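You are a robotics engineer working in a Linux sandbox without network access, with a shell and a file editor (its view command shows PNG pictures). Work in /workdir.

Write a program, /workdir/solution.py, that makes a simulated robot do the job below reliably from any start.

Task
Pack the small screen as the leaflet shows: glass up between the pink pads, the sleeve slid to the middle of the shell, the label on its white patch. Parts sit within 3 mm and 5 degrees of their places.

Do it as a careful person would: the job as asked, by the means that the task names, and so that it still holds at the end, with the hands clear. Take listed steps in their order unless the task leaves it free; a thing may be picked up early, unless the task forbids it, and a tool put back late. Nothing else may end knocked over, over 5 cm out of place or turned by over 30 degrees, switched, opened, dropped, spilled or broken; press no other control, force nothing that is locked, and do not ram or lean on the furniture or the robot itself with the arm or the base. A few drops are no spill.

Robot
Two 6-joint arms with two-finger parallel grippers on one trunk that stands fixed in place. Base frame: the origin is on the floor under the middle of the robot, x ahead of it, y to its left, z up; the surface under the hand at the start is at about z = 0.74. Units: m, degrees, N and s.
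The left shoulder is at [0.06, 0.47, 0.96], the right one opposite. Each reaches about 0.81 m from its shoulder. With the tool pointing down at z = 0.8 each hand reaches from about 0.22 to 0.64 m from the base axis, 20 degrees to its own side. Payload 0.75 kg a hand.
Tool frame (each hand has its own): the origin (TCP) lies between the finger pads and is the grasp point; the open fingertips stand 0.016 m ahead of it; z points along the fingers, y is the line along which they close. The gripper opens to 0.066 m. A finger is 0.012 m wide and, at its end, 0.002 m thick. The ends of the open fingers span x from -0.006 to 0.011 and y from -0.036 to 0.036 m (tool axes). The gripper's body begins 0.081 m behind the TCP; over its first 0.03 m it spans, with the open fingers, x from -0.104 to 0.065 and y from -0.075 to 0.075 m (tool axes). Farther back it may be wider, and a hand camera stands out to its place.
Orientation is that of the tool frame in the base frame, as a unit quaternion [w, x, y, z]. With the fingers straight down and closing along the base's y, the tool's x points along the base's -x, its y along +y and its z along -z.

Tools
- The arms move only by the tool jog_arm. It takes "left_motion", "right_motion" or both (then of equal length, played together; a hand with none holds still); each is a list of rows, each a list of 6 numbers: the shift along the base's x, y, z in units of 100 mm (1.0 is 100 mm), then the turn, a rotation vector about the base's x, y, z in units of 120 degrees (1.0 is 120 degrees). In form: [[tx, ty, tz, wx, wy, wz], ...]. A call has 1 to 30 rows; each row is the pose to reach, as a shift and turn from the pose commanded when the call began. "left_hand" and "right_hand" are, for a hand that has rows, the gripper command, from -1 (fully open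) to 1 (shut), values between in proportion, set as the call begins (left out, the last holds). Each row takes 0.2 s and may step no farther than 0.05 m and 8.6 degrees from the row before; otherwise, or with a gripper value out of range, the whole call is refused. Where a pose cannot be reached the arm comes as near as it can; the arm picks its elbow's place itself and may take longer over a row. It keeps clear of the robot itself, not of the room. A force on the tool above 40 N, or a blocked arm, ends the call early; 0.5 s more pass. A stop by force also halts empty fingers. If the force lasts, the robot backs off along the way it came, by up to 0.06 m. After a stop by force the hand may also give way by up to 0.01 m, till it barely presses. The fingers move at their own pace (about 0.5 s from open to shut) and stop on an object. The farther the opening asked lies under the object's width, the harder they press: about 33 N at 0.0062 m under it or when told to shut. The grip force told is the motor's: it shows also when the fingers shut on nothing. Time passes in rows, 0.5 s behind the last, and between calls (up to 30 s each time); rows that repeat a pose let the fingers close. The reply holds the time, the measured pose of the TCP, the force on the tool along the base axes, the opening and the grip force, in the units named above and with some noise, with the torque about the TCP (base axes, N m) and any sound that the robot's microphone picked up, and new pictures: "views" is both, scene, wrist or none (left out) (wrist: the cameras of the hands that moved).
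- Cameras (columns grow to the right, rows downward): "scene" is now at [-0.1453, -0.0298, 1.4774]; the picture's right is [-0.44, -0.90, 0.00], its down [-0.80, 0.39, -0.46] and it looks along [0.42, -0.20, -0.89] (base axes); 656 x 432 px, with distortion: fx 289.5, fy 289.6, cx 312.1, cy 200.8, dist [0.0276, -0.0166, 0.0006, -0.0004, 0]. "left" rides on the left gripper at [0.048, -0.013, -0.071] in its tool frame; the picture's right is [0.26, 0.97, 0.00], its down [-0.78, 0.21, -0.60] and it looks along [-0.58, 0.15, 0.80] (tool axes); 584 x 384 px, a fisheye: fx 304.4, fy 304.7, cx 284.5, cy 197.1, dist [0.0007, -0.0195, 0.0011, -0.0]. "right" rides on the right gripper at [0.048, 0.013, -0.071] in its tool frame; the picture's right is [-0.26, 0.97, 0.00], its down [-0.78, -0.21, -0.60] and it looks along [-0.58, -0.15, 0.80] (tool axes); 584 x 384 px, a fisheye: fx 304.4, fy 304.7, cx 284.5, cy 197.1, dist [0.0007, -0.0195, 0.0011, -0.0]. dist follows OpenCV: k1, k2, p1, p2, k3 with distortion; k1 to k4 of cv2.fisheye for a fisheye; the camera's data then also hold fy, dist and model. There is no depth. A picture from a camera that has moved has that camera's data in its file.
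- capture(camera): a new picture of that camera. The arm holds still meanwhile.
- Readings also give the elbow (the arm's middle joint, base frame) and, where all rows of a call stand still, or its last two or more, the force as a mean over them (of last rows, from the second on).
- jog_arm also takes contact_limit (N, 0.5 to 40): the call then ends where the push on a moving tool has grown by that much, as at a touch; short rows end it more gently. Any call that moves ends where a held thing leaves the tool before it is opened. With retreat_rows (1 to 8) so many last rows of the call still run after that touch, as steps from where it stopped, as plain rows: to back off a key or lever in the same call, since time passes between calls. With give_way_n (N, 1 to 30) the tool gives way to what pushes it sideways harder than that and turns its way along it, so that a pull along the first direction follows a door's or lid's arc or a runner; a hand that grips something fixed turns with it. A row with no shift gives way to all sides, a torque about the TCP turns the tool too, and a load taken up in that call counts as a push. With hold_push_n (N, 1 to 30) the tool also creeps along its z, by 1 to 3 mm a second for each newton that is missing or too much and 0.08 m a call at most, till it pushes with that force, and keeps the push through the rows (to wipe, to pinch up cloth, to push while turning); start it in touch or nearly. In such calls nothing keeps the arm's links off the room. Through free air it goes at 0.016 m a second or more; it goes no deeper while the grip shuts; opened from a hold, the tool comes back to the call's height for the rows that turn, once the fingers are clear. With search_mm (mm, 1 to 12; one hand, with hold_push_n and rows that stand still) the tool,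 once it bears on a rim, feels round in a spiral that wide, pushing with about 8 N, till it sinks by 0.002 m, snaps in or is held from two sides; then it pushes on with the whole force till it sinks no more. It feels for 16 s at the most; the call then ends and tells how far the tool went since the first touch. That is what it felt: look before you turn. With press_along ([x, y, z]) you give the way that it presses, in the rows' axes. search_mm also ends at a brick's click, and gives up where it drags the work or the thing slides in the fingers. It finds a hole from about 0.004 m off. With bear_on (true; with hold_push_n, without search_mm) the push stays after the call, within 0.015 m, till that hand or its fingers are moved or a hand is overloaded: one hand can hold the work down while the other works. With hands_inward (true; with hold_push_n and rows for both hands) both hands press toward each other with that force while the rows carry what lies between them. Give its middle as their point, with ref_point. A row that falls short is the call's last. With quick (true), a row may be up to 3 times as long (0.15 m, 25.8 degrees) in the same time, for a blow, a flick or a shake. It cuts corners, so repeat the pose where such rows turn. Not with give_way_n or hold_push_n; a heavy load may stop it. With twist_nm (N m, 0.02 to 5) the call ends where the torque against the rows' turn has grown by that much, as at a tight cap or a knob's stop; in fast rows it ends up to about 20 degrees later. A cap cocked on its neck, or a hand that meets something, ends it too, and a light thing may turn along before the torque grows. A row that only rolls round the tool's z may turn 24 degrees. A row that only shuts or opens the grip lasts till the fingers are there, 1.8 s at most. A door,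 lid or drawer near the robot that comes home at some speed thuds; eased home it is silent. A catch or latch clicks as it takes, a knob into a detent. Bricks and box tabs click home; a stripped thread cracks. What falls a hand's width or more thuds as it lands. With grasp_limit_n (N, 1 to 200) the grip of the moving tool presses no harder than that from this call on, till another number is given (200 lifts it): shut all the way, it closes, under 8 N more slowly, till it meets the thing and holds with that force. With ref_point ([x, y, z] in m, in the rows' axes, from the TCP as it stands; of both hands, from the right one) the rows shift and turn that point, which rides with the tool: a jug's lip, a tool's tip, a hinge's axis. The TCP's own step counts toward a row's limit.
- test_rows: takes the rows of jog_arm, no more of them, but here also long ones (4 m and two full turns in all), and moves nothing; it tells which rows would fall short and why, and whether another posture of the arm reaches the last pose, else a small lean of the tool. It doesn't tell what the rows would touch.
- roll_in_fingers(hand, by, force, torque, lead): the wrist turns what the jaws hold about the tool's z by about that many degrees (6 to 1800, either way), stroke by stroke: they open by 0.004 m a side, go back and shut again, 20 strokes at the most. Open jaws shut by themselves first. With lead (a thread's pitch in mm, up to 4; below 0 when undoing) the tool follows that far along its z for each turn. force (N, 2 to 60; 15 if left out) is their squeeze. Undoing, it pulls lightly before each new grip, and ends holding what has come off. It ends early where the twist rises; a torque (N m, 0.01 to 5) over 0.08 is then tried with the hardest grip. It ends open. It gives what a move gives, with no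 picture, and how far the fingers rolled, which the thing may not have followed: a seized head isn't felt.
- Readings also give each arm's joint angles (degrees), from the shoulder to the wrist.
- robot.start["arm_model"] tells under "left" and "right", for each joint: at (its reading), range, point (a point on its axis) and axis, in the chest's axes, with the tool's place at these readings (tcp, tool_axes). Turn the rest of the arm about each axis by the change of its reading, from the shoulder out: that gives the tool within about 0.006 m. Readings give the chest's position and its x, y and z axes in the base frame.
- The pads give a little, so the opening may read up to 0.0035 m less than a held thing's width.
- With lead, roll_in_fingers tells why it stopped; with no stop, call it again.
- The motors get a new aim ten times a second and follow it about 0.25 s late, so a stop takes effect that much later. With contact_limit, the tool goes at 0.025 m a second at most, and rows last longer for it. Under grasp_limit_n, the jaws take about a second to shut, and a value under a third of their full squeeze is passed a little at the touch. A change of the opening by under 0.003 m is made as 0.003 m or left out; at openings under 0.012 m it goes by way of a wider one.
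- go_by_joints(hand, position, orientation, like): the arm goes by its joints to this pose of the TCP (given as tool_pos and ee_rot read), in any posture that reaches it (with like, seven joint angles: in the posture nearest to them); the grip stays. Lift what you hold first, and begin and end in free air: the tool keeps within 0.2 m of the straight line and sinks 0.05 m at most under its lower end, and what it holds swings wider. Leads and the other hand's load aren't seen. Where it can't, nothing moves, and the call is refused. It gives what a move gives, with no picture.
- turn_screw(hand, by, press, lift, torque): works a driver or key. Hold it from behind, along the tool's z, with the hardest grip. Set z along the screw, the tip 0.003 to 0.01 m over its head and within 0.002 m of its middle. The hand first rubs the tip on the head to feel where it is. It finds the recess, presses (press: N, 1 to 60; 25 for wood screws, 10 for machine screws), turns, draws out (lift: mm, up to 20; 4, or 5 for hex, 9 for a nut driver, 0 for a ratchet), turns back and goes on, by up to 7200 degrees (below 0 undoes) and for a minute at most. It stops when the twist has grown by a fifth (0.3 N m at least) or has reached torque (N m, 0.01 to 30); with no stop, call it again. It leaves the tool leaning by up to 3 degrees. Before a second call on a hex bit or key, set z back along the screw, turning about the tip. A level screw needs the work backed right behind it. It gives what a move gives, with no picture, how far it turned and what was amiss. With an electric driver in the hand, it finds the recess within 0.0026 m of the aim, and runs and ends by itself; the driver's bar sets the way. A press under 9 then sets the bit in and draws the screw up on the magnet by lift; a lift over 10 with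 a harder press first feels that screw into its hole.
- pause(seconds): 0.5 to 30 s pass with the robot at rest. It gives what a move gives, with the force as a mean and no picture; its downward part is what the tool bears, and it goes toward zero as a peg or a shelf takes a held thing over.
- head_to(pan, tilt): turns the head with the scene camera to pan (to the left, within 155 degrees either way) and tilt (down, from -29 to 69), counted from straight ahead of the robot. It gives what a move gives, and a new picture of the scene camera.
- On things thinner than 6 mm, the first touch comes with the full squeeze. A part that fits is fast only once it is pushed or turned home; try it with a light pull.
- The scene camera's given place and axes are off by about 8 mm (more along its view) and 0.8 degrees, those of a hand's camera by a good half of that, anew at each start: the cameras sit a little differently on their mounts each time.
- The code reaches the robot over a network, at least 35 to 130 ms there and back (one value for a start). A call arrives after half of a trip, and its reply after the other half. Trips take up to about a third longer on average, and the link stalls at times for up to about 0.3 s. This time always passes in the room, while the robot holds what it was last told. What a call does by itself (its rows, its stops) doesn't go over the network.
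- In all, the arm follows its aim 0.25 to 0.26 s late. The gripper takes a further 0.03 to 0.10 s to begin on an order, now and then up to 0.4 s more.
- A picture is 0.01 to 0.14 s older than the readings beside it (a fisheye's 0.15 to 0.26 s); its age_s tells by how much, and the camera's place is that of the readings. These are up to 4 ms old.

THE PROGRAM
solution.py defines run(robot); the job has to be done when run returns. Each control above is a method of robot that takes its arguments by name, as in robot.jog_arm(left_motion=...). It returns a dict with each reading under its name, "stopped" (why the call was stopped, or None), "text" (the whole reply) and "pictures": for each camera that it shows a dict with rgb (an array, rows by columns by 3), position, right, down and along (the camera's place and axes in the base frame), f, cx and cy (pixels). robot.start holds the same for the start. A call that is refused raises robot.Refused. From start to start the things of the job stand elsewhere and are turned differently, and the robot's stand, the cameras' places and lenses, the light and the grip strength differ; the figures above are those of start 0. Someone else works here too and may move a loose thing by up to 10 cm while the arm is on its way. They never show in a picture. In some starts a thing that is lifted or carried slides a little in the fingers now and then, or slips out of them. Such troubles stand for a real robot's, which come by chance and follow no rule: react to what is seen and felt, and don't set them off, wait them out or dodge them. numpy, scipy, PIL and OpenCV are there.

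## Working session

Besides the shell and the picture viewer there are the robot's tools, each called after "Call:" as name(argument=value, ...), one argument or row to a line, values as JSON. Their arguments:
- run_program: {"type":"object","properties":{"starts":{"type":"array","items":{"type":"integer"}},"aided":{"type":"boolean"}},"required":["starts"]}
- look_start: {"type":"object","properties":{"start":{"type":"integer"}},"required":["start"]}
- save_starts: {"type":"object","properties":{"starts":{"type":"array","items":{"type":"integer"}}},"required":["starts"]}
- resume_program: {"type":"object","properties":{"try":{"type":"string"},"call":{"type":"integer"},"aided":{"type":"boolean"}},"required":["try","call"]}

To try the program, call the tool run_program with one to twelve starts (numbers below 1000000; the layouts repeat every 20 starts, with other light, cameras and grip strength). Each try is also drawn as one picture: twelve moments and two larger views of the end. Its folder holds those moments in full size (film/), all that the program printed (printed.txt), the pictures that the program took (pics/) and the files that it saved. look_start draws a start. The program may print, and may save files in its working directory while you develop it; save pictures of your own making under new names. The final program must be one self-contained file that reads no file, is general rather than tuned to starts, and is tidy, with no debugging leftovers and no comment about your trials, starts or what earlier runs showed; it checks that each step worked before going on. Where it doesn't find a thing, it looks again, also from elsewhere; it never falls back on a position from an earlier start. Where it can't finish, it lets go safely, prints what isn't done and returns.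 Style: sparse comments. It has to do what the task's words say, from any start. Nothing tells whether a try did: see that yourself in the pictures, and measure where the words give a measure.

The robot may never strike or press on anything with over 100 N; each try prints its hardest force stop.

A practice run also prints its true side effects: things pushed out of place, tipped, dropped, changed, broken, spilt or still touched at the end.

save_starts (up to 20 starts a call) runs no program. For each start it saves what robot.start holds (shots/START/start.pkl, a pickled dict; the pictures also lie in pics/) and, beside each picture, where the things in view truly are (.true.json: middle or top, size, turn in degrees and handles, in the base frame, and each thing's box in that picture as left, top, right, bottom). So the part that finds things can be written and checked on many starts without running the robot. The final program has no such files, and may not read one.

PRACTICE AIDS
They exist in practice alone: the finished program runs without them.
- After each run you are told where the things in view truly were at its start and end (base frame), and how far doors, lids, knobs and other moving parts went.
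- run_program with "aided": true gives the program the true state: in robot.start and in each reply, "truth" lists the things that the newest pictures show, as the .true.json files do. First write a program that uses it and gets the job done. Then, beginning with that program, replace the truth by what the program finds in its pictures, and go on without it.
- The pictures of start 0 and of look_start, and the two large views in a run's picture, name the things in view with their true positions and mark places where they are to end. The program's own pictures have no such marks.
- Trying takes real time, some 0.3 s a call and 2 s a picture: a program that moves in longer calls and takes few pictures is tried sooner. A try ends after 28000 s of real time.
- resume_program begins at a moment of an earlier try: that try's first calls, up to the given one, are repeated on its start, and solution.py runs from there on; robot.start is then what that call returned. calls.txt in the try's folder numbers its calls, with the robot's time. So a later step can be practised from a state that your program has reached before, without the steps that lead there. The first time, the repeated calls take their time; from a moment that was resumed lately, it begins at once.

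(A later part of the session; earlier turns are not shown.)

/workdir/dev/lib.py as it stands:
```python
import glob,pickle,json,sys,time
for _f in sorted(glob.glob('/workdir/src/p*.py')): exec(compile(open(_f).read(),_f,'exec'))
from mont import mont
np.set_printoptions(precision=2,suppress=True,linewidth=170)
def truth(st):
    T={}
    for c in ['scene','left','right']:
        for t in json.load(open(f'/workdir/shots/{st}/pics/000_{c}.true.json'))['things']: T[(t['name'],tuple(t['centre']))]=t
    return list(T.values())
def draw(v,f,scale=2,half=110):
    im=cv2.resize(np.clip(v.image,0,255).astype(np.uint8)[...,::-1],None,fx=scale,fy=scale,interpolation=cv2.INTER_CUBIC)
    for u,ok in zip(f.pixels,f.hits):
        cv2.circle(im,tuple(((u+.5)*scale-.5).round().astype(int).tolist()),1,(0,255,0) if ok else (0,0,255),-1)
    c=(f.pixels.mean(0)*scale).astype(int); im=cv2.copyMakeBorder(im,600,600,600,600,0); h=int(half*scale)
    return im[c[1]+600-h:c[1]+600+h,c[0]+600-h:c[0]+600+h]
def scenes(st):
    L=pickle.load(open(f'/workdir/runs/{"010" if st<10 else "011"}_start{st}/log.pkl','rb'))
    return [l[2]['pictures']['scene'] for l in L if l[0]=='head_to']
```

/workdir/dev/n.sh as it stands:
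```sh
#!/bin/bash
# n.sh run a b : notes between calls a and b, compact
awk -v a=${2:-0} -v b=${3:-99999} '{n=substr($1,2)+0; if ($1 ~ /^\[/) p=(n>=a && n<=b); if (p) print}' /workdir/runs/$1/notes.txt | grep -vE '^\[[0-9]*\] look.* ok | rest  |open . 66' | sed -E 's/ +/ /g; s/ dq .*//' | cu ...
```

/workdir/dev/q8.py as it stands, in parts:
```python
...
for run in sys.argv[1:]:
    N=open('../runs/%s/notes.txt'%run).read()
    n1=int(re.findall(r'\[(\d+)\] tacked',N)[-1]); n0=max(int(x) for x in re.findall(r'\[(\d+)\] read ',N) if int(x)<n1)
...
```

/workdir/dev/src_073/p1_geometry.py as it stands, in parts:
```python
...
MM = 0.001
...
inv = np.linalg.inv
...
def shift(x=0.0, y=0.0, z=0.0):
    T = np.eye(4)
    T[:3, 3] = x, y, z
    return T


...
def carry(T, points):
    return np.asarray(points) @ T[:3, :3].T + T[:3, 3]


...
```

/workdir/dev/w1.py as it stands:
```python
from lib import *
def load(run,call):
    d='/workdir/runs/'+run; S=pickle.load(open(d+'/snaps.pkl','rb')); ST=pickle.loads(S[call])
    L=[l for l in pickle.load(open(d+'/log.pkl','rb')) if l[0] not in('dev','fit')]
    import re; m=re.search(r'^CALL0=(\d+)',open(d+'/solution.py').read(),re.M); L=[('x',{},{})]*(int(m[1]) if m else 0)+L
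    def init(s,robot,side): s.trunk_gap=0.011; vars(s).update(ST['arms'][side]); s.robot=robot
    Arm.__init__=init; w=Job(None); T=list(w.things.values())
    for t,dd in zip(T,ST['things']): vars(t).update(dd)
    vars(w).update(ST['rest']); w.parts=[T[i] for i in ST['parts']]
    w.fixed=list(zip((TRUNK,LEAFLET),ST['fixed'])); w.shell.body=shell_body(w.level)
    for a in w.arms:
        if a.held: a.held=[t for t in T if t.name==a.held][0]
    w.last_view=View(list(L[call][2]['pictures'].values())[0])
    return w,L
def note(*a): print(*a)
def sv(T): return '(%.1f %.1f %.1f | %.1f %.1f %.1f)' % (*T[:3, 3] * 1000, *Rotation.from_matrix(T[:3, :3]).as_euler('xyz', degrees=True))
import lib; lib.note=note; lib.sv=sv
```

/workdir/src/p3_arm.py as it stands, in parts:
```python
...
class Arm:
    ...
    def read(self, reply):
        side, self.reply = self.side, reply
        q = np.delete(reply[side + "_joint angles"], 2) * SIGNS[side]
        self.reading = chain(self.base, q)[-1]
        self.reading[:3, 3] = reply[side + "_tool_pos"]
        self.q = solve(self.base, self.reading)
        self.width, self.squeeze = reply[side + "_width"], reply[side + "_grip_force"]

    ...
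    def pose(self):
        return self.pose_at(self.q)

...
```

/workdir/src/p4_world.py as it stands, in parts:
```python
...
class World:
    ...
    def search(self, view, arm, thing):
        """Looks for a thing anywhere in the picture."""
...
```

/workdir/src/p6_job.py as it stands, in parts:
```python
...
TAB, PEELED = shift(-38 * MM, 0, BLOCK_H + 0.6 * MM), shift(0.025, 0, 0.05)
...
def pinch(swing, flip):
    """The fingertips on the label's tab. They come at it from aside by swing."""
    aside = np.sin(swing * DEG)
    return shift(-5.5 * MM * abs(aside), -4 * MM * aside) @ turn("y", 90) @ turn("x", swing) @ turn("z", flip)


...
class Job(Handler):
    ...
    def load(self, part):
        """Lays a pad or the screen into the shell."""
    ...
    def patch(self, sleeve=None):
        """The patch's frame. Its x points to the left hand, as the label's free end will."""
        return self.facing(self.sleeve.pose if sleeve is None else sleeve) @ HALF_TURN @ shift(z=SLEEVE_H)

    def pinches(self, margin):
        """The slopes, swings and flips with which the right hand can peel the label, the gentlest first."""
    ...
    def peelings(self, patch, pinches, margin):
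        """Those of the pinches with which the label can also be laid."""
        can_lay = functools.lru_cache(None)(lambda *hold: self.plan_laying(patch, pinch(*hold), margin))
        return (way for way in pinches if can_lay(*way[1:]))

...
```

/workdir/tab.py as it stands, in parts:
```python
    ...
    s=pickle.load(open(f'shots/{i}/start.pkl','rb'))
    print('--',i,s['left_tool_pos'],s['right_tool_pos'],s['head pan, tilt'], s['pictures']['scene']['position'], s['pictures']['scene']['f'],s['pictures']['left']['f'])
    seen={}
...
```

Call:
run_program(
  starts=[80,81,82,83,84,85,86,87,88,89],
)

```text
start 80: the program ran to its end; ended at 699 s after 438 calls; force stops 0; side effects: none; picture: runs/077_start80/film.png
truly, at the start (base frame, m): moulded screen shell middle [0.388, -0.142, 0.747], turned -178.0 degrees; foam pad middle [0.439, 0.03, 0.756], turned 17.0 degrees; small phone screen middle [0.41, 0.121, 0.756], turned 17.0 degrees; foam pad middle [0.382, 0.211, 0.756], turned 17.0 degrees; card sleeve middle [0.432, -0.275, 0.749], turned -21.0 degrees; sleeve label middle [0.295, -0.397, 0.785], turned 20.0 degrees; label block middle [0.32, -0.388, 0.762], turned -70.0 degrees; ribbed pad rest middle [0.41, 0.121, 0.747], turned -73.0 degrees; sleeve leaflet middle [0.68, -0.005, 0.873], turned -80.0 degrees
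truly, at the end (base frame, m): moulded screen shell middle [0.35, -0.083, 0.748], turned 118.0 degrees; foam pad middle [0.35, -0.082, 0.752], turned -62.0 degrees; card sleeve middle [0.35, -0.084, 0.749], turned 118.0 degrees; sleeve label middle [0.349, -0.082, 0.757], turned 119.0 degrees; label block middle [0.321, -0.387, 0.762], turned -70.0 degrees; ribbed pad rest middle [0.41, 0.121, 0.747], turned -73.0 degrees
label (1.5 0.4 0.0 | 0.0 0.0 1.0)
label (1.5 0.5 0.0 | 0.0 0.0 -0.0)

start 81: the program ran to its end; ended at 1404 s after 898 calls; force stops 0; side effects: none; picture: runs/077_start81/film.png
truly, at the start (base frame, m): moulded screen shell middle [0.25, -0.128, 0.747], turned 9.0 degrees; foam pad middle [0.385, 0.027, 0.756], turned 21.0 degrees; small phone screen middle [0.351, 0.116, 0.756], turned 21.0 degrees; foam pad middle [0.316, 0.204, 0.756], turned 21.0 degrees; card sleeve middle [0.394, -0.143, 0.749], turned 5.0 degrees; sleeve label middle [0.437, -0.359, 0.785], turned -2.0 degrees; label block middle [0.464, -0.36, 0.762], turned -92.0 degrees; ribbed pad rest middle [0.351, 0.116, 0.747], turned -69.0 degrees; sleeve leaflet middle [0.615, 0.01, 0.873], turned -92.0 degrees
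truly, at the end (base frame, m): moulded screen shell middle [0.261, -0.14, 0.748], turned -89.0 degrees; foam pad middle [0.26, -0.14, 0.752], turned -89.0 degrees; card sleeve middle [0.261, -0.142, 0.749], turned -89.0 degrees; sleeve label middle [0.26, -0.141, 0.757], turned 90.0 degrees; label block middle [0.465, -0.36, 0.762], turned -92.0 degrees; ribbed pad rest middle [0.351, 0.116, 0.747], turned -69.0 degrees; sealed ampelvo carton middle [0.717, 0.435, 0.791], turned -93.0 degrees
Trying again, since the left arm was stopped: stopped in row 16 (left hand): the held thing left the tool; the commanded pose is now the measured one.
Trying again, since the screen is not between the fingers.
Trying again, since the screen is not between the fingers.
Trying again, since the screen is not between the fingers.
Trying again, since the screen is not between the fingers.
Trying again, since the left arm was stopped: stopped in row 10 (left hand): the held thing left the tool; the commanded pose is now the measured one.
Trying again, since the shell is not where it was.
label (0.5 0.5 0.0 | 0.0 0.0 -0.0)
label (0.5 0.5 -0.0 | -0.0 0.0 -0.0)

start 82: the program ran to its end; ended at 972 s after 608 calls; force stops 0; side effects: none; picture: runs/077_start82/film.png
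truly, at the start (base frame, m): moulded screen shell middle [0.364, -0.063, 0.747], turned -175.0 degrees; foam pad middle [0.393, 0.128, 0.756], turned -22.0 degrees; small phone screen middle [0.427, 0.216, 0.756], turned -22.0 degrees; foam pad middle [0.462, 0.305, 0.756], turned -22.0 degrees; card sleeve middle [0.43, -0.239, 0.749], turned -26.0 degrees; sleeve label middle [0.416, -0.428, 0.785], turned 11.0 degrees; label block middle [0.442, -0.423, 0.762], turned -79.0 degrees; ribbed pad rest middle [0.427, 0.216, 0.747], turned -112.0 degrees; sleeve leaflet middle [0.689, -0.028, 0.873], turned -86.0 degrees
truly, at the end (base frame, m): moulded screen shell middle [0.347, -0.084, 0.748], turned 117.0 degrees; foam pad middle [0.346, -0.083, 0.752], turned -63.0 degrees; card sleeve middle [0.347, -0.085, 0.749], turned 117.0 degrees; sleeve label middle [0.346, -0.083, 0.757], turned 116.0 degrees; label block middle [0.442, -0.423, 0.762], turned -79.0 degrees; ribbed pad rest middle [0.427, 0.216, 0.747], turned -112.0 degrees
Trying again, since the shell is not where it was.
Trying again, since the left arm was stopped: stopped in row 5 (left hand): the held thing left the tool; the commanded pose is now the measured one.
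Trying again, since the left arm was stopped: stopped in row 3 (left hand): the held thing left the tool; the commanded pose is now the measured one.
label (1.5 0.0 0.0 | -0.0 0.0 0.0)
label (1.5 0.1 -0.0 | 0.0 0.0 -1.0)

start 83: the program ran to its end; ended at 796 s after 493 calls; force stops 0; side effects: none; picture: runs/077_start83/film.png
truly, at the start (base frame, m): moulded screen shell middle [0.489, 0.019, 0.747], turned -139.0 degrees; foam pad middle [0.376, 0.192, 0.756], turned -3.0 degrees; small phone screen middle [0.38, 0.287, 0.756], turned -3.0 degrees; foam pad middle [0.385, 0.382, 0.756], turned -3.0 degrees; card sleeve middle [0.377, -0.137, 0.749], turned 142.0 degrees; sleeve label middle [0.567, -0.329, 0.785], turned 8.0 degrees; ribbed pad rest middle [0.38, 0.287, 0.747], turned -93.0 degrees; sleeve leaflet middle [0.742, 0.087, 0.873], turned -70.0 degrees
truly, at the end (base frame, m): moulded screen shell middle [0.367, -0.08, 0.748], turned -61.0 degrees; foam pad middle [0.366, -0.079, 0.752], turned -61.0 degrees; card sleeve middle [0.367, -0.08, 0.749], turned -61.0 degrees; sleeve label middle [0.367, -0.079, 0.757], turned 119.0 degrees; ribbed pad rest middle [0.38, 0.287, 0.747], turned -93.0 degrees; label block middle [0.595, -0.326, 0.762], turned -81.0 degrees
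label (1.0 -0.5 0.0 | 0.0 0.0 0.0)
label (1.5 -0.5 -0.0 | 0.0 0.0 -0.0)

start 84: the program ran to its end; ended at 5304 s after 2430 calls; force stops 0; side effects: none; picture: runs/077_start84/film.png
truly, at the start (base frame, m): moulded screen shell middle [0.437, -0.071, 0.747], turned -48.0 degrees; foam pad middle [0.436, 0.07, 0.756], turned 12.0 degrees; small phone screen middle [0.416, 0.162, 0.756], turned 12.0 degrees; foam pad middle [0.395, 0.255, 0.756], turned 12.0 degrees; card sleeve middle [0.284, -0.12, 0.749], turned -118.0 degrees; sleeve label middle [0.31, -0.373, 0.785], turned -10.0 degrees; ribbed pad rest middle [0.416, 0.162, 0.747], turned -78.0 degrees; label block middle [0.337, -0.378, 0.762], turned -100.0 degrees; sleeve leaflet middle [0.672, -0.158, 0.873], turned -77.0 degrees
truly, at the end (base frame, m): moulded screen shell middle [0.357, -0.067, 0.748], turned 119.0 degrees; foam pad middle [0.357, -0.066, 0.752], turned -61.0 degrees; card sleeve middle [0.358, -0.068, 0.749], turned 119.0 degrees; sleeve label middle [0.326, -0.375, 0.785], turned -10.0 degrees; label block middle [0.34, -0.378, 0.762], turned -100.0 degrees; ribbed pad rest middle [0.416, 0.162, 0.747], turned -78.0 degrees
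Trying again, since the shell is not where it was.
Trying again, since the label is still on its block.
Trying again, since the right arm was stopped: stopped in row 1 (right hand): the held thing left the tool; the commanded pose is now the measured one.
Trying again, since the label is still on its block.
Trying again, since the label does not show over its patch.
Trying again, since the label does not show over its patch.
Trying again, since the label does not show over its patch.
Trying again, since the label does not show over its patch.
Trying again, since the label does not show over its patch.
Trying again, since the label does not show over its patch.
Trying again, since the label does not show over its patch.
Trying again, since the label does not show over its patch.
Trying again, since the label does not show over its patch.
Trying again, since the label does not show over its patch.
Trying again, since the label does not show over its patch.
Stopped: the label does not show over its patch. Not done: bringing the label to its patch, laying the label down, pressing the label on, checking the sleeve, checking the label.

start 85: the program ran to its end; ended at 747 s after 496 calls; force stops 0; side effects: none; picture: runs/077_start85/film.png
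truly, at the start (base frame, m): moulded screen shell middle [0.44, -0.029, 0.747], turned 22.0 degrees; foam pad middle [0.417, 0.123, 0.756], turned -1.0 degrees; small phone screen middle [0.419, 0.218, 0.756], turned -1.0 degrees; foam pad middle [0.421, 0.313, 0.756], turned -1.0 degrees; card sleeve middle [0.353, -0.157, 0.749], turned -28.0 degrees; sleeve label middle [0.396, -0.412, 0.785], turned 7.0 degrees; ribbed pad rest middle [0.419, 0.218, 0.747], turned -91.0 degrees; sleeve leaflet middle [0.666, 0.079, 0.873], turned -81.0 degrees; label block middle [0.423, -0.408, 0.762], turned -83.0 degrees
truly, at the end (base frame, m): moulded screen shell middle [0.375, -0.097, 0.748], turned -62.0 degrees; foam pad middle [0.374, -0.097, 0.752], turned -62.0 degrees; card sleeve middle [0.375, -0.098, 0.749], turned 118.0 degrees; sleeve label middle [0.375, -0.096, 0.757], turned 118.0 degrees; label block middle [0.423, -0.408, 0.762], turned -82.0 degrees; ribbed pad rest middle [0.419, 0.218, 0.747], turned -91.0 degrees
label (1.5 -0.5 -0.0 | 0.0 0.0 -0.0)
label (1.5 -1.0 0.0 | 0.0 0.0 -0.0)

start 86: the program ran to its end; ended at 5467 s after 2517 calls; force stops 0; side effects: none; picture: runs/077_start86/film.png
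truly, at the start (base frame, m): moulded screen shell middle [0.348, -0.098, 0.747], turned 144.0 degrees; foam pad middle [0.326, 0.077, 0.756], turned -14.0 degrees; small phone screen middle [0.349, 0.17, 0.756], turned -14.0 degrees; foam pad middle [0.372, 0.262, 0.756], turned -14.0 degrees; card sleeve middle [0.454, -0.276, 0.749], turned -82.0 degrees; sleeve label middle [0.307, -0.394, 0.785], turned 1.0 degrees; label block middle [0.334, -0.393, 0.762], turned -89.0 degrees; ribbed pad rest middle [0.349, 0.17, 0.747], turned -104.0 degrees; sleeve leaflet middle [0.614, -0.058, 0.873], turned -92.0 degrees
truly, at the end (base frame, m): moulded screen shell middle [0.267, -0.161, 0.748], turned -88.0 degrees; foam pad middle [0.266, -0.161, 0.752], turned 92.0 degrees; card sleeve middle [0.267, -0.162, 0.749], turned 92.0 degrees; sleeve label middle [0.321, -0.394, 0.785], turned 2.0 degrees; label block middle [0.336, -0.393, 0.762], turned -89.0 degrees; ribbed pad rest middle [0.349, 0.17, 0.747], turned -104.0 degrees
Trying again, since the shell is not where it was.
Trying again, since the shell is not where it was.
Trying again, since the sleeve is not where it was.
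Trying again, since the label does not show over its patch.
Trying again, since the label does not show over its patch.
Trying again, since the label does not show over its patch.
Trying again, since the label does not show over its patch.
Trying again, since the label does not show over its patch.
Trying again, since the label does not show over its patch.
Trying again, since the label does not show over its patch.
Trying again, since the label does not show over its patch.
Trying again, since the label does not show over its patch.
Trying again, since the label does not show over its patch.
Trying again, since the label does not show over its patch.
Trying again, since the label does not show over its patch.
Trying again, since the label does not show over its patch.
Trying again, since the label does not show over its patch.
Stopped: the label does not show over its patch. Not done: bringing the label to its patch, laying the label down, pressing the label on, checking the sleeve, checking the label.

start 87: the program ran to its end; ended at 849 s after 483 calls; force stops 0; side effects: none; picture: runs/077_start87/film.png
truly, at the start (base frame, m): moulded screen shell middle [0.358, 0.054, 0.747], turned 158.0 degrees; foam pad middle [0.374, 0.223, 0.756], turned -4.0 degrees; small phone screen middle [0.381, 0.318, 0.756], turned -4.0 degrees; foam pad middle [0.388, 0.413, 0.756], turned -4.0 degrees; card sleeve middle [0.335, -0.091, 0.749], turned 146.0 degrees; sleeve label middle [0.463, -0.233, 0.785], turned 38.0 degrees; ribbed pad rest middle [0.381, 0.318, 0.747], turned -94.0 degrees; sleeve leaflet middle [0.593, 0.111, 0.873], turned -95.0 degrees; label block middle [0.484, -0.216, 0.762], turned -52.0 degrees
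truly, at the end (base frame, m): moulded screen shell middle [0.337, -0.067, 0.748], turned -71.0 degrees; small phone screen middle [0.337, -0.067, 0.749], turned 109.0 degrees; foam pad middle [0.337, -0.067, 0.752], turned 109.0 degrees; card sleeve middle [0.337, -0.067, 0.749], turned -71.0 degrees; sleeve label middle [0.336, -0.065, 0.757], turned 108.0 degrees; ribbed pad rest middle [0.381, 0.318, 0.747], turned -94.0 degrees; label block middle [0.485, -0.216, 0.762], turned -52.0 degrees
label (1.0 -0.5 -0.0 | -0.0 0.0 0.0)
label (1.5 -0.5 -0.0 | -0.0 0.0 0.0)

start 88: the program ran to its end; ended at 869 s after 544 calls; force stops 0; side effects: none; picture: runs/077_start88/film.png
truly, at the start (base frame, m): moulded screen shell middle [0.25, 0.096, 0.747], turned -78.0 degrees; foam pad middle [0.32, 0.265, 0.756], turned 27.0 degrees; small phone screen middle [0.277, 0.35, 0.756], turned 27.0 degrees; foam pad middle [0.234, 0.434, 0.756], turned 27.0 degrees; card sleeve middle [0.352, -0.092, 0.749], turned 32.0 degrees; sleeve label middle [0.447, -0.285, 0.785], turned 5.0 degrees; ribbed pad rest middle [0.277, 0.35, 0.747], turned -63.0 degrees; sleeve leaflet middle [0.596, 0.152, 0.873], turned -89.0 degrees; label block middle [0.473, -0.282, 0.762], turned -85.0 degrees
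truly, at the end (base frame, m): moulded screen shell middle [0.369, -0.07, 0.748], turned 122.0 degrees; foam pad middle [0.369, -0.07, 0.752], turned 122.0 degrees; card sleeve middle [0.369, -0.07, 0.749], turned -58.0 degrees; sleeve label middle [0.368, -0.069, 0.757], turned 123.0 degrees; ribbed pad rest middle [0.277, 0.35, 0.747], turned -63.0 degrees; label block middle [0.473, -0.282, 0.762], turned -85.0 degrees; sealed ampelvo carton middle [0.717, 0.535, 0.791], turned -92.0 degrees; sleeve leaflet middle [0.596, 0.152, 0.873], turned -89.0 degrees
Trying again, since the left arm was stopped: stopped in row 6 (left hand): the held thing left the tool; the commanded pose is now the measured one.
Trying again, since the left arm was stopped: stopped in row 7 (left hand): the held thing left the tool; the commanded pose is now the measured one.
label (1.0 -0.1 0.0 | 0.0 0.0 1.0)
label (1.5 -0.1 0.0 | 0.0 0.0 1.0)

start 89: the program ran to its end; ended at 832 s after 492 calls; force stops 0; side effects: none; picture: runs/077_start89/film.png
truly, at the start (base frame, m): moulded screen shell middle [0.453, -0.025, 0.747], turned -167.0 degrees; foam pad middle [0.508, 0.13, 0.756], turned -50.0 degrees; small phone screen middle [0.581, 0.192, 0.756], turned -50.0 degrees; foam pad middle [0.653, 0.253, 0.756], turned -50.0 degrees; card sleeve middle [0.325, -0.16, 0.749], turned -142.0 degrees; sleeve label middle [0.339, -0.321, 0.785], turned -11.0 degrees; label block middle [0.365, -0.327, 0.762], turned -101.0 degrees; sleeve leaflet middle [0.64, -0.161, 0.873], turned -140.0 degrees; ribbed pad rest middle [0.581, 0.192, 0.747], turned -140.0 degrees
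truly, at the end (base frame, m): moulded screen shell middle [0.342, -0.121, 0.748], turned 106.0 degrees; foam pad middle [0.341, -0.12, 0.752], turned -74.0 degrees; card sleeve middle [0.342, -0.121, 0.749], turned 106.0 degrees; sleeve label middle [0.341, -0.119, 0.757], turned 107.0 degrees; label block middle [0.368, -0.327, 0.762], turned -101.0 degrees; ribbed pad rest middle [0.581, 0.192, 0.747], turned -140.0 degrees
label (2.0 0.4 0.0 | 0.0 0.0 1.0)
label (2.0 0.4 -0.0 | -0.0 0.0 1.0)
```

```bash
cd /workdir/dev; for r in 077_start84 077_start86; do echo == $r; n=$(grep -m1 "\] pinch" ../runs/$r/notes.txt | sed 's/\[\([0-9]*\)\].*/\1/'); ./n.sh $r $((n-3)) $((n+70)) | cut -c1-190 | head -48; done; grep -h "\] pinch" ../runs/077_start8[0123578]/notes.txt ../runs/077_start89/notes.txt
```

```text
== 077_start84
[439] r block q 1.00 n 231 d 225 chi 1.6 inn (-0.7 0.1 0.6 | 0.4 -0.0 -0.1) (332.7 -381.5 740.0 | 0.0 0.0 -10.5)
[440] open r 44.0 -> 44.0 f 0.1 moved [-0. -0.01 0. ]
[440] pinch 65 [20, -90]
[444] r block q 0.79 n 211 d 199 chi 2.4 inn (0.0 0.9 0.2 | 0.4 -0.4 0.1) (332.4 -381.4 740.0 | 0.0 -0.0 -10.4)
[447] r block q 0.94 n 204 d 177 chi 1.0 inn (-0.1 0.2 -0.1 | 0.3 -0.0 0.1) (332.4 -381.4 740.0 | 0.0 -0.0 -10.4)
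[448] settle r 0 off (-1.0 0.9 -0.1 | -0.1 0.2 -0.4)
[452] open r 28.0 -> 28.2 f 0.1 moved [-0.11 -0.12 0.01]
[454] open r 14.0 -> 14.1 f 0.1 moved [-0.35 -1. -0.72]
[455] settle r 0 off (-0.6 -0.2 -0.6 | -0.0 0.0 -0.2)
[459] open r 0.0 -> 0.5 f 0.2 moved [-1.31 0.53 -0.44]
[468] r sleeve q 1.00 n 76 d 146 chi 1.2 inn (0.0 0.7 0.2 | 0.1 0.2 0.2) (355.2 -71.2 740.0 | -0.0 -0.0 -61.3)
[474] l shell q 0.94 n 49 d 212 chi 5.4 inn (-0.6 0.0 0.5 | -0.4 -0.8 -0.5) (354.3 -70.8 741.1 | -0.0 -0.0 -61.1)
[474] l sleeve q 1.00 n 100 d 214 chi 3.0 inn (0.6 -0.1 -0.4 | -0.4 0.2 -0.2) (355.2 -71.1 740.0 | -0.0 0.0 -61.3)
[474] label q 0.00 n 138 (-8.0 7.6 0.0 | -0.0 -0.0 -3.0)
[474] label q 0.00 n 138 (-8.0 7.6 0.0 | -0.0 -0.0 -3.0)
[483] l sleeve q 1.00 n 119 d 209 chi 1.2 inn (0.2 0.3 -0.6 | -0.2 0.1 -0.1) (355.2 -71.1 740.0 | -0.0 0.0 -61.3)
[483] label q 0.00 n 136 (-8.0 5.2 0.0 | 0.0 0.0 -6.0)
[483] label q 0.00 n 136 (-8.0 5.2 0.0 | 0.0 0.0 -6.0)
[489] l sleeve q 0.98 n 50 d 286 chi 0.3 inn (0.9 -0.2 -0.2 | -0.7 0.2 -0.1) (355.2 -71.1 740.0 | -0.0 0.0 -61.3)
[489] label q 0.00 n 130 (-8.0 -2.8 0.0 | 0.0 0.0 0.0)
[489] label q 0.00 n 130 (-8.0 -2.8 0.0 | 0.0 0.0 0.0)
[496] l sleeve q 1.00 n 51 d 247 chi 0.7 inn (-1.4 0.5 1.3 | -0.0 1.0 -0.2) (355.3 -71.2 740.0 | -0.0 0.0 -61.3)
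[496] label q 0.00 n 70 (-8.0 6.1 -0.0 | 0.0 0.0 -6.0)
[496] label q 0.00 n 70 (-8.0 6.1 -0.0 | 0.0 0.0 -6.0)
[502] l sleeve q 1.00 n 39 d 287 chi 0.9 inn (-2.8 0.1 1.6 | -0.6 0.8 -0.4) (355.2 -71.1 740.0 | -0.0 0.0 -61.3)
[502] label q 0.00 n 145 (3.6 1.0 0.0 | -0.0 0.0 3.0)
[502] label q 0.00 n 145 (3.6 1.0 0.0 | -0.0 0.0 3.0)
[508] l sleeve q 1.00 n 112 d 189 chi 1.2 inn (-0.6 -0.1 -0.5 | -0.2 -0.1 0.0) (355.2 -71.0 740.0 | -0.0 0.0 -61.3)
[508] label q 0.00 n 138 (-8.0 6.5 0.0 | -0.0 0.0 -6.0)
[508] label q 0.00 n 138 (-8.0 6.5 0.0 | -0.0 0.0 -6.0)
== 077_start86
[474] r block q 1.00 n 252 d 225 chi 1.2 inn (-0.4 -0.4 0.4 | -0.2 -0.0 -0.2) (331.9 -394.2 740.0 | -0.0 0.0 1.1)
[475] open r 44.0 -> 44.0 f 0.1 moved [ 0.03 0.42 -0. ]
[475] pinch 65 [-20, 90]
[479] r block q 0.99 n 198 d 197 chi 2.1 inn (-0.5 -0.1 0.2 | -0.0 -0.3 -0.3) (331.7 -394.1 740.0 | -0.0 0.0 1.0)
[482] r block q 0.86 n 186 d 174 chi 1.5 inn (0.4 -0.3 0.1 | 0.1 -0.3 -0.0) (331.6 -394.2 740.0 | -0.0 -0.0 1.0)
[485] settle r 2 off (0.4 -0.3 -0.2 | 0.2 0.3 0.4)
[489] open r 28.0 -> 28.2 f 0.0 moved [-1.89 0.02 -0.84]
[491] open r 14.0 -> 14.6 f 0.1 moved [-1.9 -0.49 -1.07]
[492] settle r 0 off (0.1 -0.1 0.1 | 0.2 0.4 -0.1)
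[496] open r 0.0 -> 0.0 f 0.1 moved [ 0.18 -0.25 0.02]
[506] r sleeve q 0.99 n 73 d 155 chi 0.4 inn (-0.4 0.0 0.3 | 0.2 -0.1 0.1) (266.0 -162.6 739.9 | -0.0 -0.0 -88.1)
[512] l sleeve q 1.00 n 83 d 202 chi 1.6 inn (0.7 0.1 -0.5 | -0.1 0.3 -0.0) (266.1 -162.8 739.9 | -0.0 0.0 -88.1)
[512] label q 0.00 n 140 (-8.0 -8.0 -0.0 | 0.0 0.0 6.0)
[512] label q 0.00 n 140 (-8.0 -8.0 -0.0 | 0.0 0.0 6.0)
[519] l sleeve q 1.00 n 68 d 282 chi 0.9 inn (-0.5 -0.3 -0.8 | -0.3 0.3 -0.0) (266.2 -162.9 739.9 | -0.0 0.0 -88.1)
[519] label q 0.00 n 152 (-2.9 -8.0 0.0 | 0.0 0.0 0.0)
[519] label q 0.00 n 152 (-2.9 -8.0 0.0 | 0.0 0.0 -0.0)
[527] label q 0.00 n 136 (-8.0 -8.0 -0.0 | -0.0 0.0 -0.0)
[527] label q 0.00 n 136 (-8.0 -8.0 -0.0 | -0.0 0.0 -0.0)
[534] l sleeve q 1.00 n 116 d 283 chi 1.4 inn (-0.3 0.0 -1.0 | 0.2 0.6 -0.2) (266.2 -162.9 739.9 | -0.0 -0.0 -88.1)
[534] label q 0.00 n 138 (-8.0 -6.7 -0.0 | -0.0 0.0 6.0)
[534] label q 0.00 n 138 (-8.0 -6.7 -0.0 | -0.0 0.0 6.0)
[543] l sleeve q 0.99 n 107 d 171 chi 1.7 inn (0.7 0.6 0.1 | 0.2 0.1 0.1) (266.2 -163.0 739.9 | -0.0 -0.0 -88.1)
[543] label q 0.00 n 140 (-8.0 -8.0 0.0 | -0.0 0.0 3.0)
[543] label q 0.00 n 140 (-8.0 -8.0 0.0 | 0.0 0.0 3.0)
[305] pinch 65 [-20, 90]
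[711] pinch 40 [-50, 90]
[460] pinch 35 [-20, 90]
[361] pinch 35 [20, 90]
[352] pinch 40 [20, 90]
[333] pinch 50 [20, -90]
[400] pinch 35 [20, 90]
[354] pinch 50 [20, -90]
```

```bash
cd /workdir/dev; cat > q12.py <<'E'
import pickle,sys,numpy as np,cv2
rows=[]
for a in sys.argv[1:]:
    run,n0=a.split(':'); n0=int(n0)
    L=[l for l in pickle.load(open('../runs/%s/log.pkl'%run,'rb')) if l[0] not in('dev','fit')]
    ims=[]
    for n in range(n0,len(L)):
        if L[n][0]=='capture' and 'right' in L[n][2]['pictures']:
            im=np.array(L[n][2]['pictures']['right']['rgb'])[20:330,110:470].copy(); im=cv2.resize(im,(480,413),interpolation=cv2.INTER_CUBIC); cv2.putText(im,'%s %d'%(run,n),(2,14),0,0.5,(255,255,0),1); ims.append(im)
            if len(ims)==4: break
    rows.append(np.hstack(ims))
cv2.imwrite('../v/a.png',np.vstack(rows)[...,::-1])
E
python q12.py 077_start84:447 077_start86:482 077_start80:311
```

```text
(no output)
```

View /workdir/v/a.png

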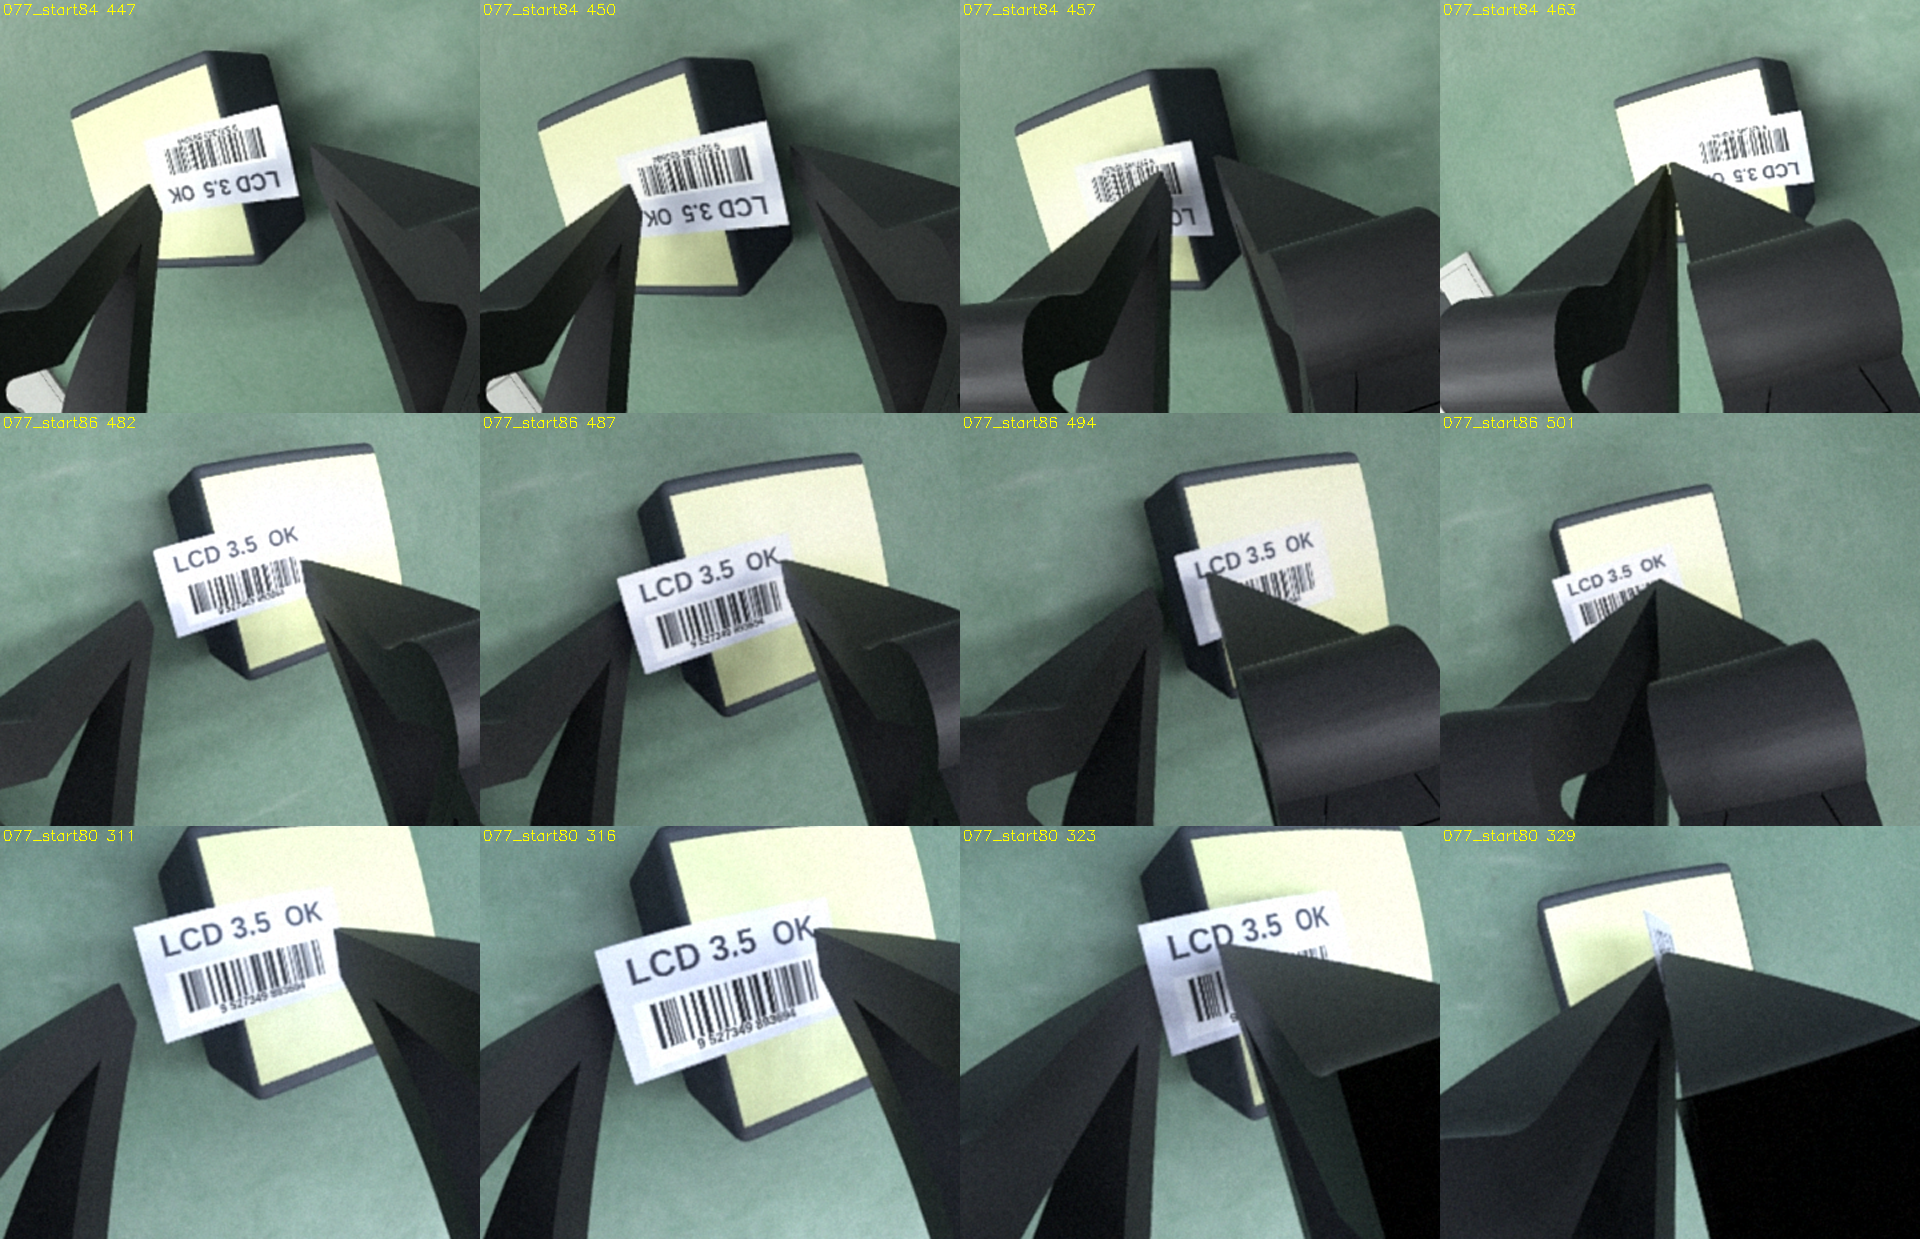

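```bash
cd /workdir/dev; cat > q13.py <<'E'
from w1 import *
import sys,re
for run in sys.argv[1:]:
    N=open('../runs/%s/notes.txt'%run).read()
    m=re.search(r'\[(\d+)\] pinch (\d+) \[(-?\d+), (-?\d+)\]',N); slope,sw,fl=map(int,m.groups()[1:])
    n0=[int(x) for x in re.findall(r'\[(\d+)\] look right \[.block',N) if int(x)>int(m[1])][1]
    w,L=load(run,n0); right=w.right; hold=pinch(sw,fl)
    print(run,slope,sw,fl,re.search(r'label q.*',N)[0][:50])
    for n in range(n0+1,n0+17):
        r=L[n][2]
        if 'right_tool_pos' not in r: continue
        right.read(r); F=inv(w.block.pose@TAB@shift(2*MM))@right.pose@inv(hold)@shift(z=-right.width/2)
        end=np.array([-16*MM,0,0]); loc=carry(inv(F),end)
        print('   ',n,L[n][0][:3],'w %.0f'%(right.width*1000),'tip',np.round(F[:3,3]*1000,1),'gap %.1f depth %.1f'%(loc[2]*1000,-loc[0]*1000))
    if '-p' in sys.argv[0:1]: continue
    for mg in (4,2,0): 
        P=w.pinches(mg); print('  margin',mg,[p for p in P if p[0]<65][:12],'->',list(itertools.islice(w.peelings(w.patch(),P,mg),4)))
E
OMP_NUM_THREADS=1 python q13.py 077_start84 077_start86 077_start80 077_start87
```

```text
077_start84 65 20 -90 label q 0.00 n 138 (-8.0 7.6 0.0 | -0.0 -0.0 -3.0)
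    448 jog w 44 tip [-14.8   0.9 -14. ] gap 4.8 depth 13.2
    449 pau w 44 tip [-14.9   0.7 -14.1] gap 4.9 depth 13.3
    451 jog w 44 tip [-10.1  -2.3  -3.6] gap -3.9 depth 5.7
    452 jog w 28 tip [-2.9 -2.5 -0.3] gap -11.8 depth 5.7
    453 jog w 28 tip [-7.3  0.7 -3.2] gap -6.6 depth 6.5
    454 jog w 14 tip [-1.1 -0.3 -1. ] gap -13.2 depth 7.1
    455 jog w 14 tip [-8.4  0.7 -2.6] gap -5.8 depth 5.6
    456 pau w 14 tip [-8.6  0.6 -2.7] gap -5.6 depth 5.6
    458 jog w 1 tip [-3.8  0.8 -0.3] gap -10.9 depth 5.4
    459 pau w 0 tip [-3.8  0.9 -0.3] gap -11.0 depth 5.4
    460 jog w 0 tip [21.  -1.6 47.4] gap -53.6 depth -27.3
    461 jog w 0 tip [21.3 -1.7 48.5] gap -54.2 depth -28.4
    462 pau w 0 tip [21.5 -1.5 48.6] gap -54.5 depth -28.3
  margin 4 [(40, 50, -90), (45, 50, -90), (50, 50, 90), (50, 50, -90), (60, 35, -90), (55, 50, 90), (55, 50, -90), (60, 50, 90), (60, 50, -90)] -> [(65, 20, -90), (75, 0, 90), (75, 0, -90), (70, 20, -90)]
  margin 2 [(40, 50, -90), (45, 50, 90), (45, 50, -90), (50, 50, 90), (50, 50, -90), (60, 35, 90), (60, 35, -90), (55, 50, 90), (55, 50, -90), (60, 50, 90), (60, 50, -90)] -> [(70, 0, -90), (65, 20, -90), (75, 0, 90), (75, 0, -90)]
  margin 0 [(35, 50, -90), (40, 50, -90), (45, 50, 90), (45, 50, -90), (55, 35, -90), (50, 50, 90), (50, 50, -90), (60, 35, 90), (60, 35, -90), (55, 50, 90), (55, 50, -90), (60, 50, 90)] -> [(65, 0, -90), (70, 0, -90), (65, 20, -90), (75, 0, 90)]
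077_start86 65 -20 90 label q 0.00 n 140 (-8.0 -8.0 -0.0 | 0.0 0.0 6.0)
    483 jog w 44 tip [-17.1   0.1 -14.3] gap 6.9 depth 12.5
    484 jog w 44 tip [-16.2   0.  -14.1] gap 6.1 depth 12.7
    485 jog w 44 tip [-14.6   0.5 -13.2] gap 4.2 depth 12.6
    486 pau w 44 tip [-14.2   0.5 -13.1] gap 3.9 depth 12.6
    488 jog w 44 tip [-10.8  -0.3  -3.9] gap -3.1 depth 5.7
    489 jog w 28 tip [-5.4 -0.4 -1.4] gap -9.1 depth 5.7
    490 jog w 28 tip [-8.   0.9 -2.3] gap -6.3 depth 5.5
    491 jog w 15 tip [-3.7  0.4 -0.4] gap -11.0 depth 5.5
    492 jog w 15 tip [-8.7  0.2 -3.2] gap -5.3 depth 5.9
    493 pau w 15 tip [-9.   0.1 -3.3] gap -5.0 depth 5.9
    495 jog w 0 tip [-2.1 -0.1 -0.2] gap -12.5 depth 6.0
    496 pau w 0 tip [-2.1 -0.2 -0.2] gap -12.5 depth 6.0
    497 jog w 0 tip [ 5.5  0.3 17.5] gap -26.9 depth -6.8
    498 jog w 0 tip [20.3 -0.6 45.7] gap -52.1 depth -26.4
  margin 4 [] -> [(65, -20, 90), (70, -20, 90), (65, -35, 90), (75, -20, 90)]
  margin 2 [(60, -50, 90)] -> [(65, -20, 90), (70, -20, 90), (65, -35, 90), (60, -50, 90)]
  margin 0 [(60, 50, 90), (60, 50, -90), (60, -50, 90), (60, -50, -90)] -> [(65, -20, 90), (75, 0, 90), (75, 0, -90), (70, -20, 90)]
077_start80 65 -20 90 label q 1.00 n 178 (2.3 1.2 0.0 | -0.1 -0.3 -0.7)
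    312 jog w 44 tip [-15.6   1.1 -13.9] gap 5.5 depth 12.7
    313 jog w 44 tip [-14.7   0.9 -14.6] gap 4.9 depth 13.8
    314 jog w 44 tip [-14.9   0.4 -13.7] gap 4.7 depth 13.0
    315 pau w 44 tip [-15.    0.6 -13.7] gap 4.8 depth 12.9
    317 jog w 44 tip [-10.    2.   -3.6] gap -3.9 depth 5.7
    318 jog w 28 tip [-3.1  2.1 -0.4] gap -11.6 depth 5.8
    319 jog w 28 tip [-8.9  2.9 -2.3] gap -5.5 depth 5.1
    320 jog w 14 tip [-4.2  3.5  0.1] gap -10.8 depth 4.9
    321 jog w 14 tip [-9.5  0.4 -3.8] gap -4.3 depth 6.2
    322 pau w 14 tip [-9.7  0.4 -3.9] gap -4.1 depth 6.2
    324 jog w 1 tip [0.1 0.5 3.5] gap -16.0 depth 3.8
    325 pau w 0 tip [ 2.4 -0.4  3.4] gap -18.0 depth 4.9
    326 jog w 0 tip [18.  -0.1 40.5] gap -48.1 depth -22.0
    327 jog w 0 tip [22.   0.2 50. ] gap -55.5 depth -29.4
  margin 4 [(55, -35, 90), (60, -35, 90), (55, -50, -90)] -> [(65, -20, 90), (70, -20, 90), (75, -20, 90)]
  margin 2 [(55, -35, 90), (50, -50, -90), (60, -35, 90), (55, -50, -90), (60, -50, 90), (60, -50, -90)] -> [(55, -35, 90), (65, -20, 90), (60, -35, 90), (70, -20, 90)]
  margin 0 [(50, -35, 90), (60, -20, 90), (55, -35, 90), (55, -35, -90), (50, -50, -90), (60, -35, 90), (55, -50, -90), (60, -50, 90), (60, -50, -90)] -> [(50, -35, 90), (60, -20, 90), (55, -35, 90), (55, -35, -90)]
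077_start87 50 20 -90 label q 1.00 n 182 (7.0 1.0 0.0 | -0.5 -0.2 -2.2)
    341 jog w 44 tip [-10.1   0.8 -12.3] gap 3.4 depth 13.2
    342 pau w 44 tip [ -9.9   0.8 -12.3] gap 3.2 depth 13.3
    344 jog w 44 tip [-6.2  0.3 -6.6] gap -3.3 depth 11.3
    345 jog w 28 tip [-0.6 -0.  -1.5] gap -10.8 depth 11.0
    346 jog w 28 tip [-6.6 -1.6 -4.5] gap -4.3 depth 9.5
    347 jog w 14 tip [-0.8 -1.4  0.7] gap -12.0 depth 9.3
    348 jog w 14 tip [-6.7 -0.6 -3.9] gap -4.6 depth 9.0
    349 pau w 14 tip [-6.8 -0.5 -4.1] gap -4.4 depth 9.1
    351 jog w 0 tip [2.  0.1 6.1] gap -17.6 depth 7.2
    352 pau w 0 tip [2.  0.  6.1] gap -17.6 depth 7.1
    353 jog w 0 tip [18.8  2.  41.4] gap -53.3 depth -9.4
    354 jog w 0 tip [23.6  0.8 49.6] gap -62.2 depth -12.6
    355 pau w 0 tip [23.8  0.7 49.9] gap -62.5 depth -12.7
  margin 4 [(35, -20, 90), (35, -20, -90), (40, -20, 90), (40, -20, -90), (30, -20, 90), (30, -20, -90), (45, -20, 90), (35, 35, 90), (35, 35, -90), (35, -35, 90), (35, -35, -90), (40, 35, 90)] -> [(50, 20, -90), (55, 20, -90), (65, 0, 90), (65, 0, -90)]
  margin 2 [(35, -20, 90), (35, -20, -90), (40, -20, 90), (40, -20, -90), (30, -20, 90), (30, -20, -90), (45, -20, 90), (35, 35, 90), (35, 35, -90), (35, -35, 90), (35, -35, -90), (40, 35, 90)] -> [(35, -20, -90), (40, -20, -90), (30, -20, -90), (50, 20, -90)]
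  margin 0 [(35, -20, 90), (35, -20, -90), (40, -20, 90), (40, -20, -90), (30, -20, 90), (30, -20, -90), (45, -20, 90), (45, -20, -90), (35, 35, 90), (35, 35, -90), (35, -35, 90), (35, -35, -90)] -> [(35, -20, -90), (40, -20, -90), (30, -20, -90), (45, -20, -90)]
```

```bash
cd /workdir; ls; wc -l src/*; cat build.sh final.sh
```

```text
__pycache__
build.sh
dev
final.sh
pics
runs
shots
solution.py
src
start0
tab.py
v
   198 src/p1_geometry.py
   292 src/p2_vision.py
   239 src/p3_arm.py
   362 src/p4_world.py
   136 src/p5_task.py
   727 src/p6_job.py
  1954 total
#!/bin/bash
# build.sh [extra dev files...]
cd /workdir; cat src/p*.py "$@" > solution.py; python -m py_compile solution.py && wc -l solution.py
#!/bin/bash
cd /workdir; cat src/p*.py | grep -v '^ *note(\|#dev$' > solution.py; python -m py_compile solution.py && wc -l solution.py
python -m pyflakes solution.py 2>/dev/null; awk 'length>120{print FILENAME": "FNR": "length}' solution.py | tr '\n' ' '
```

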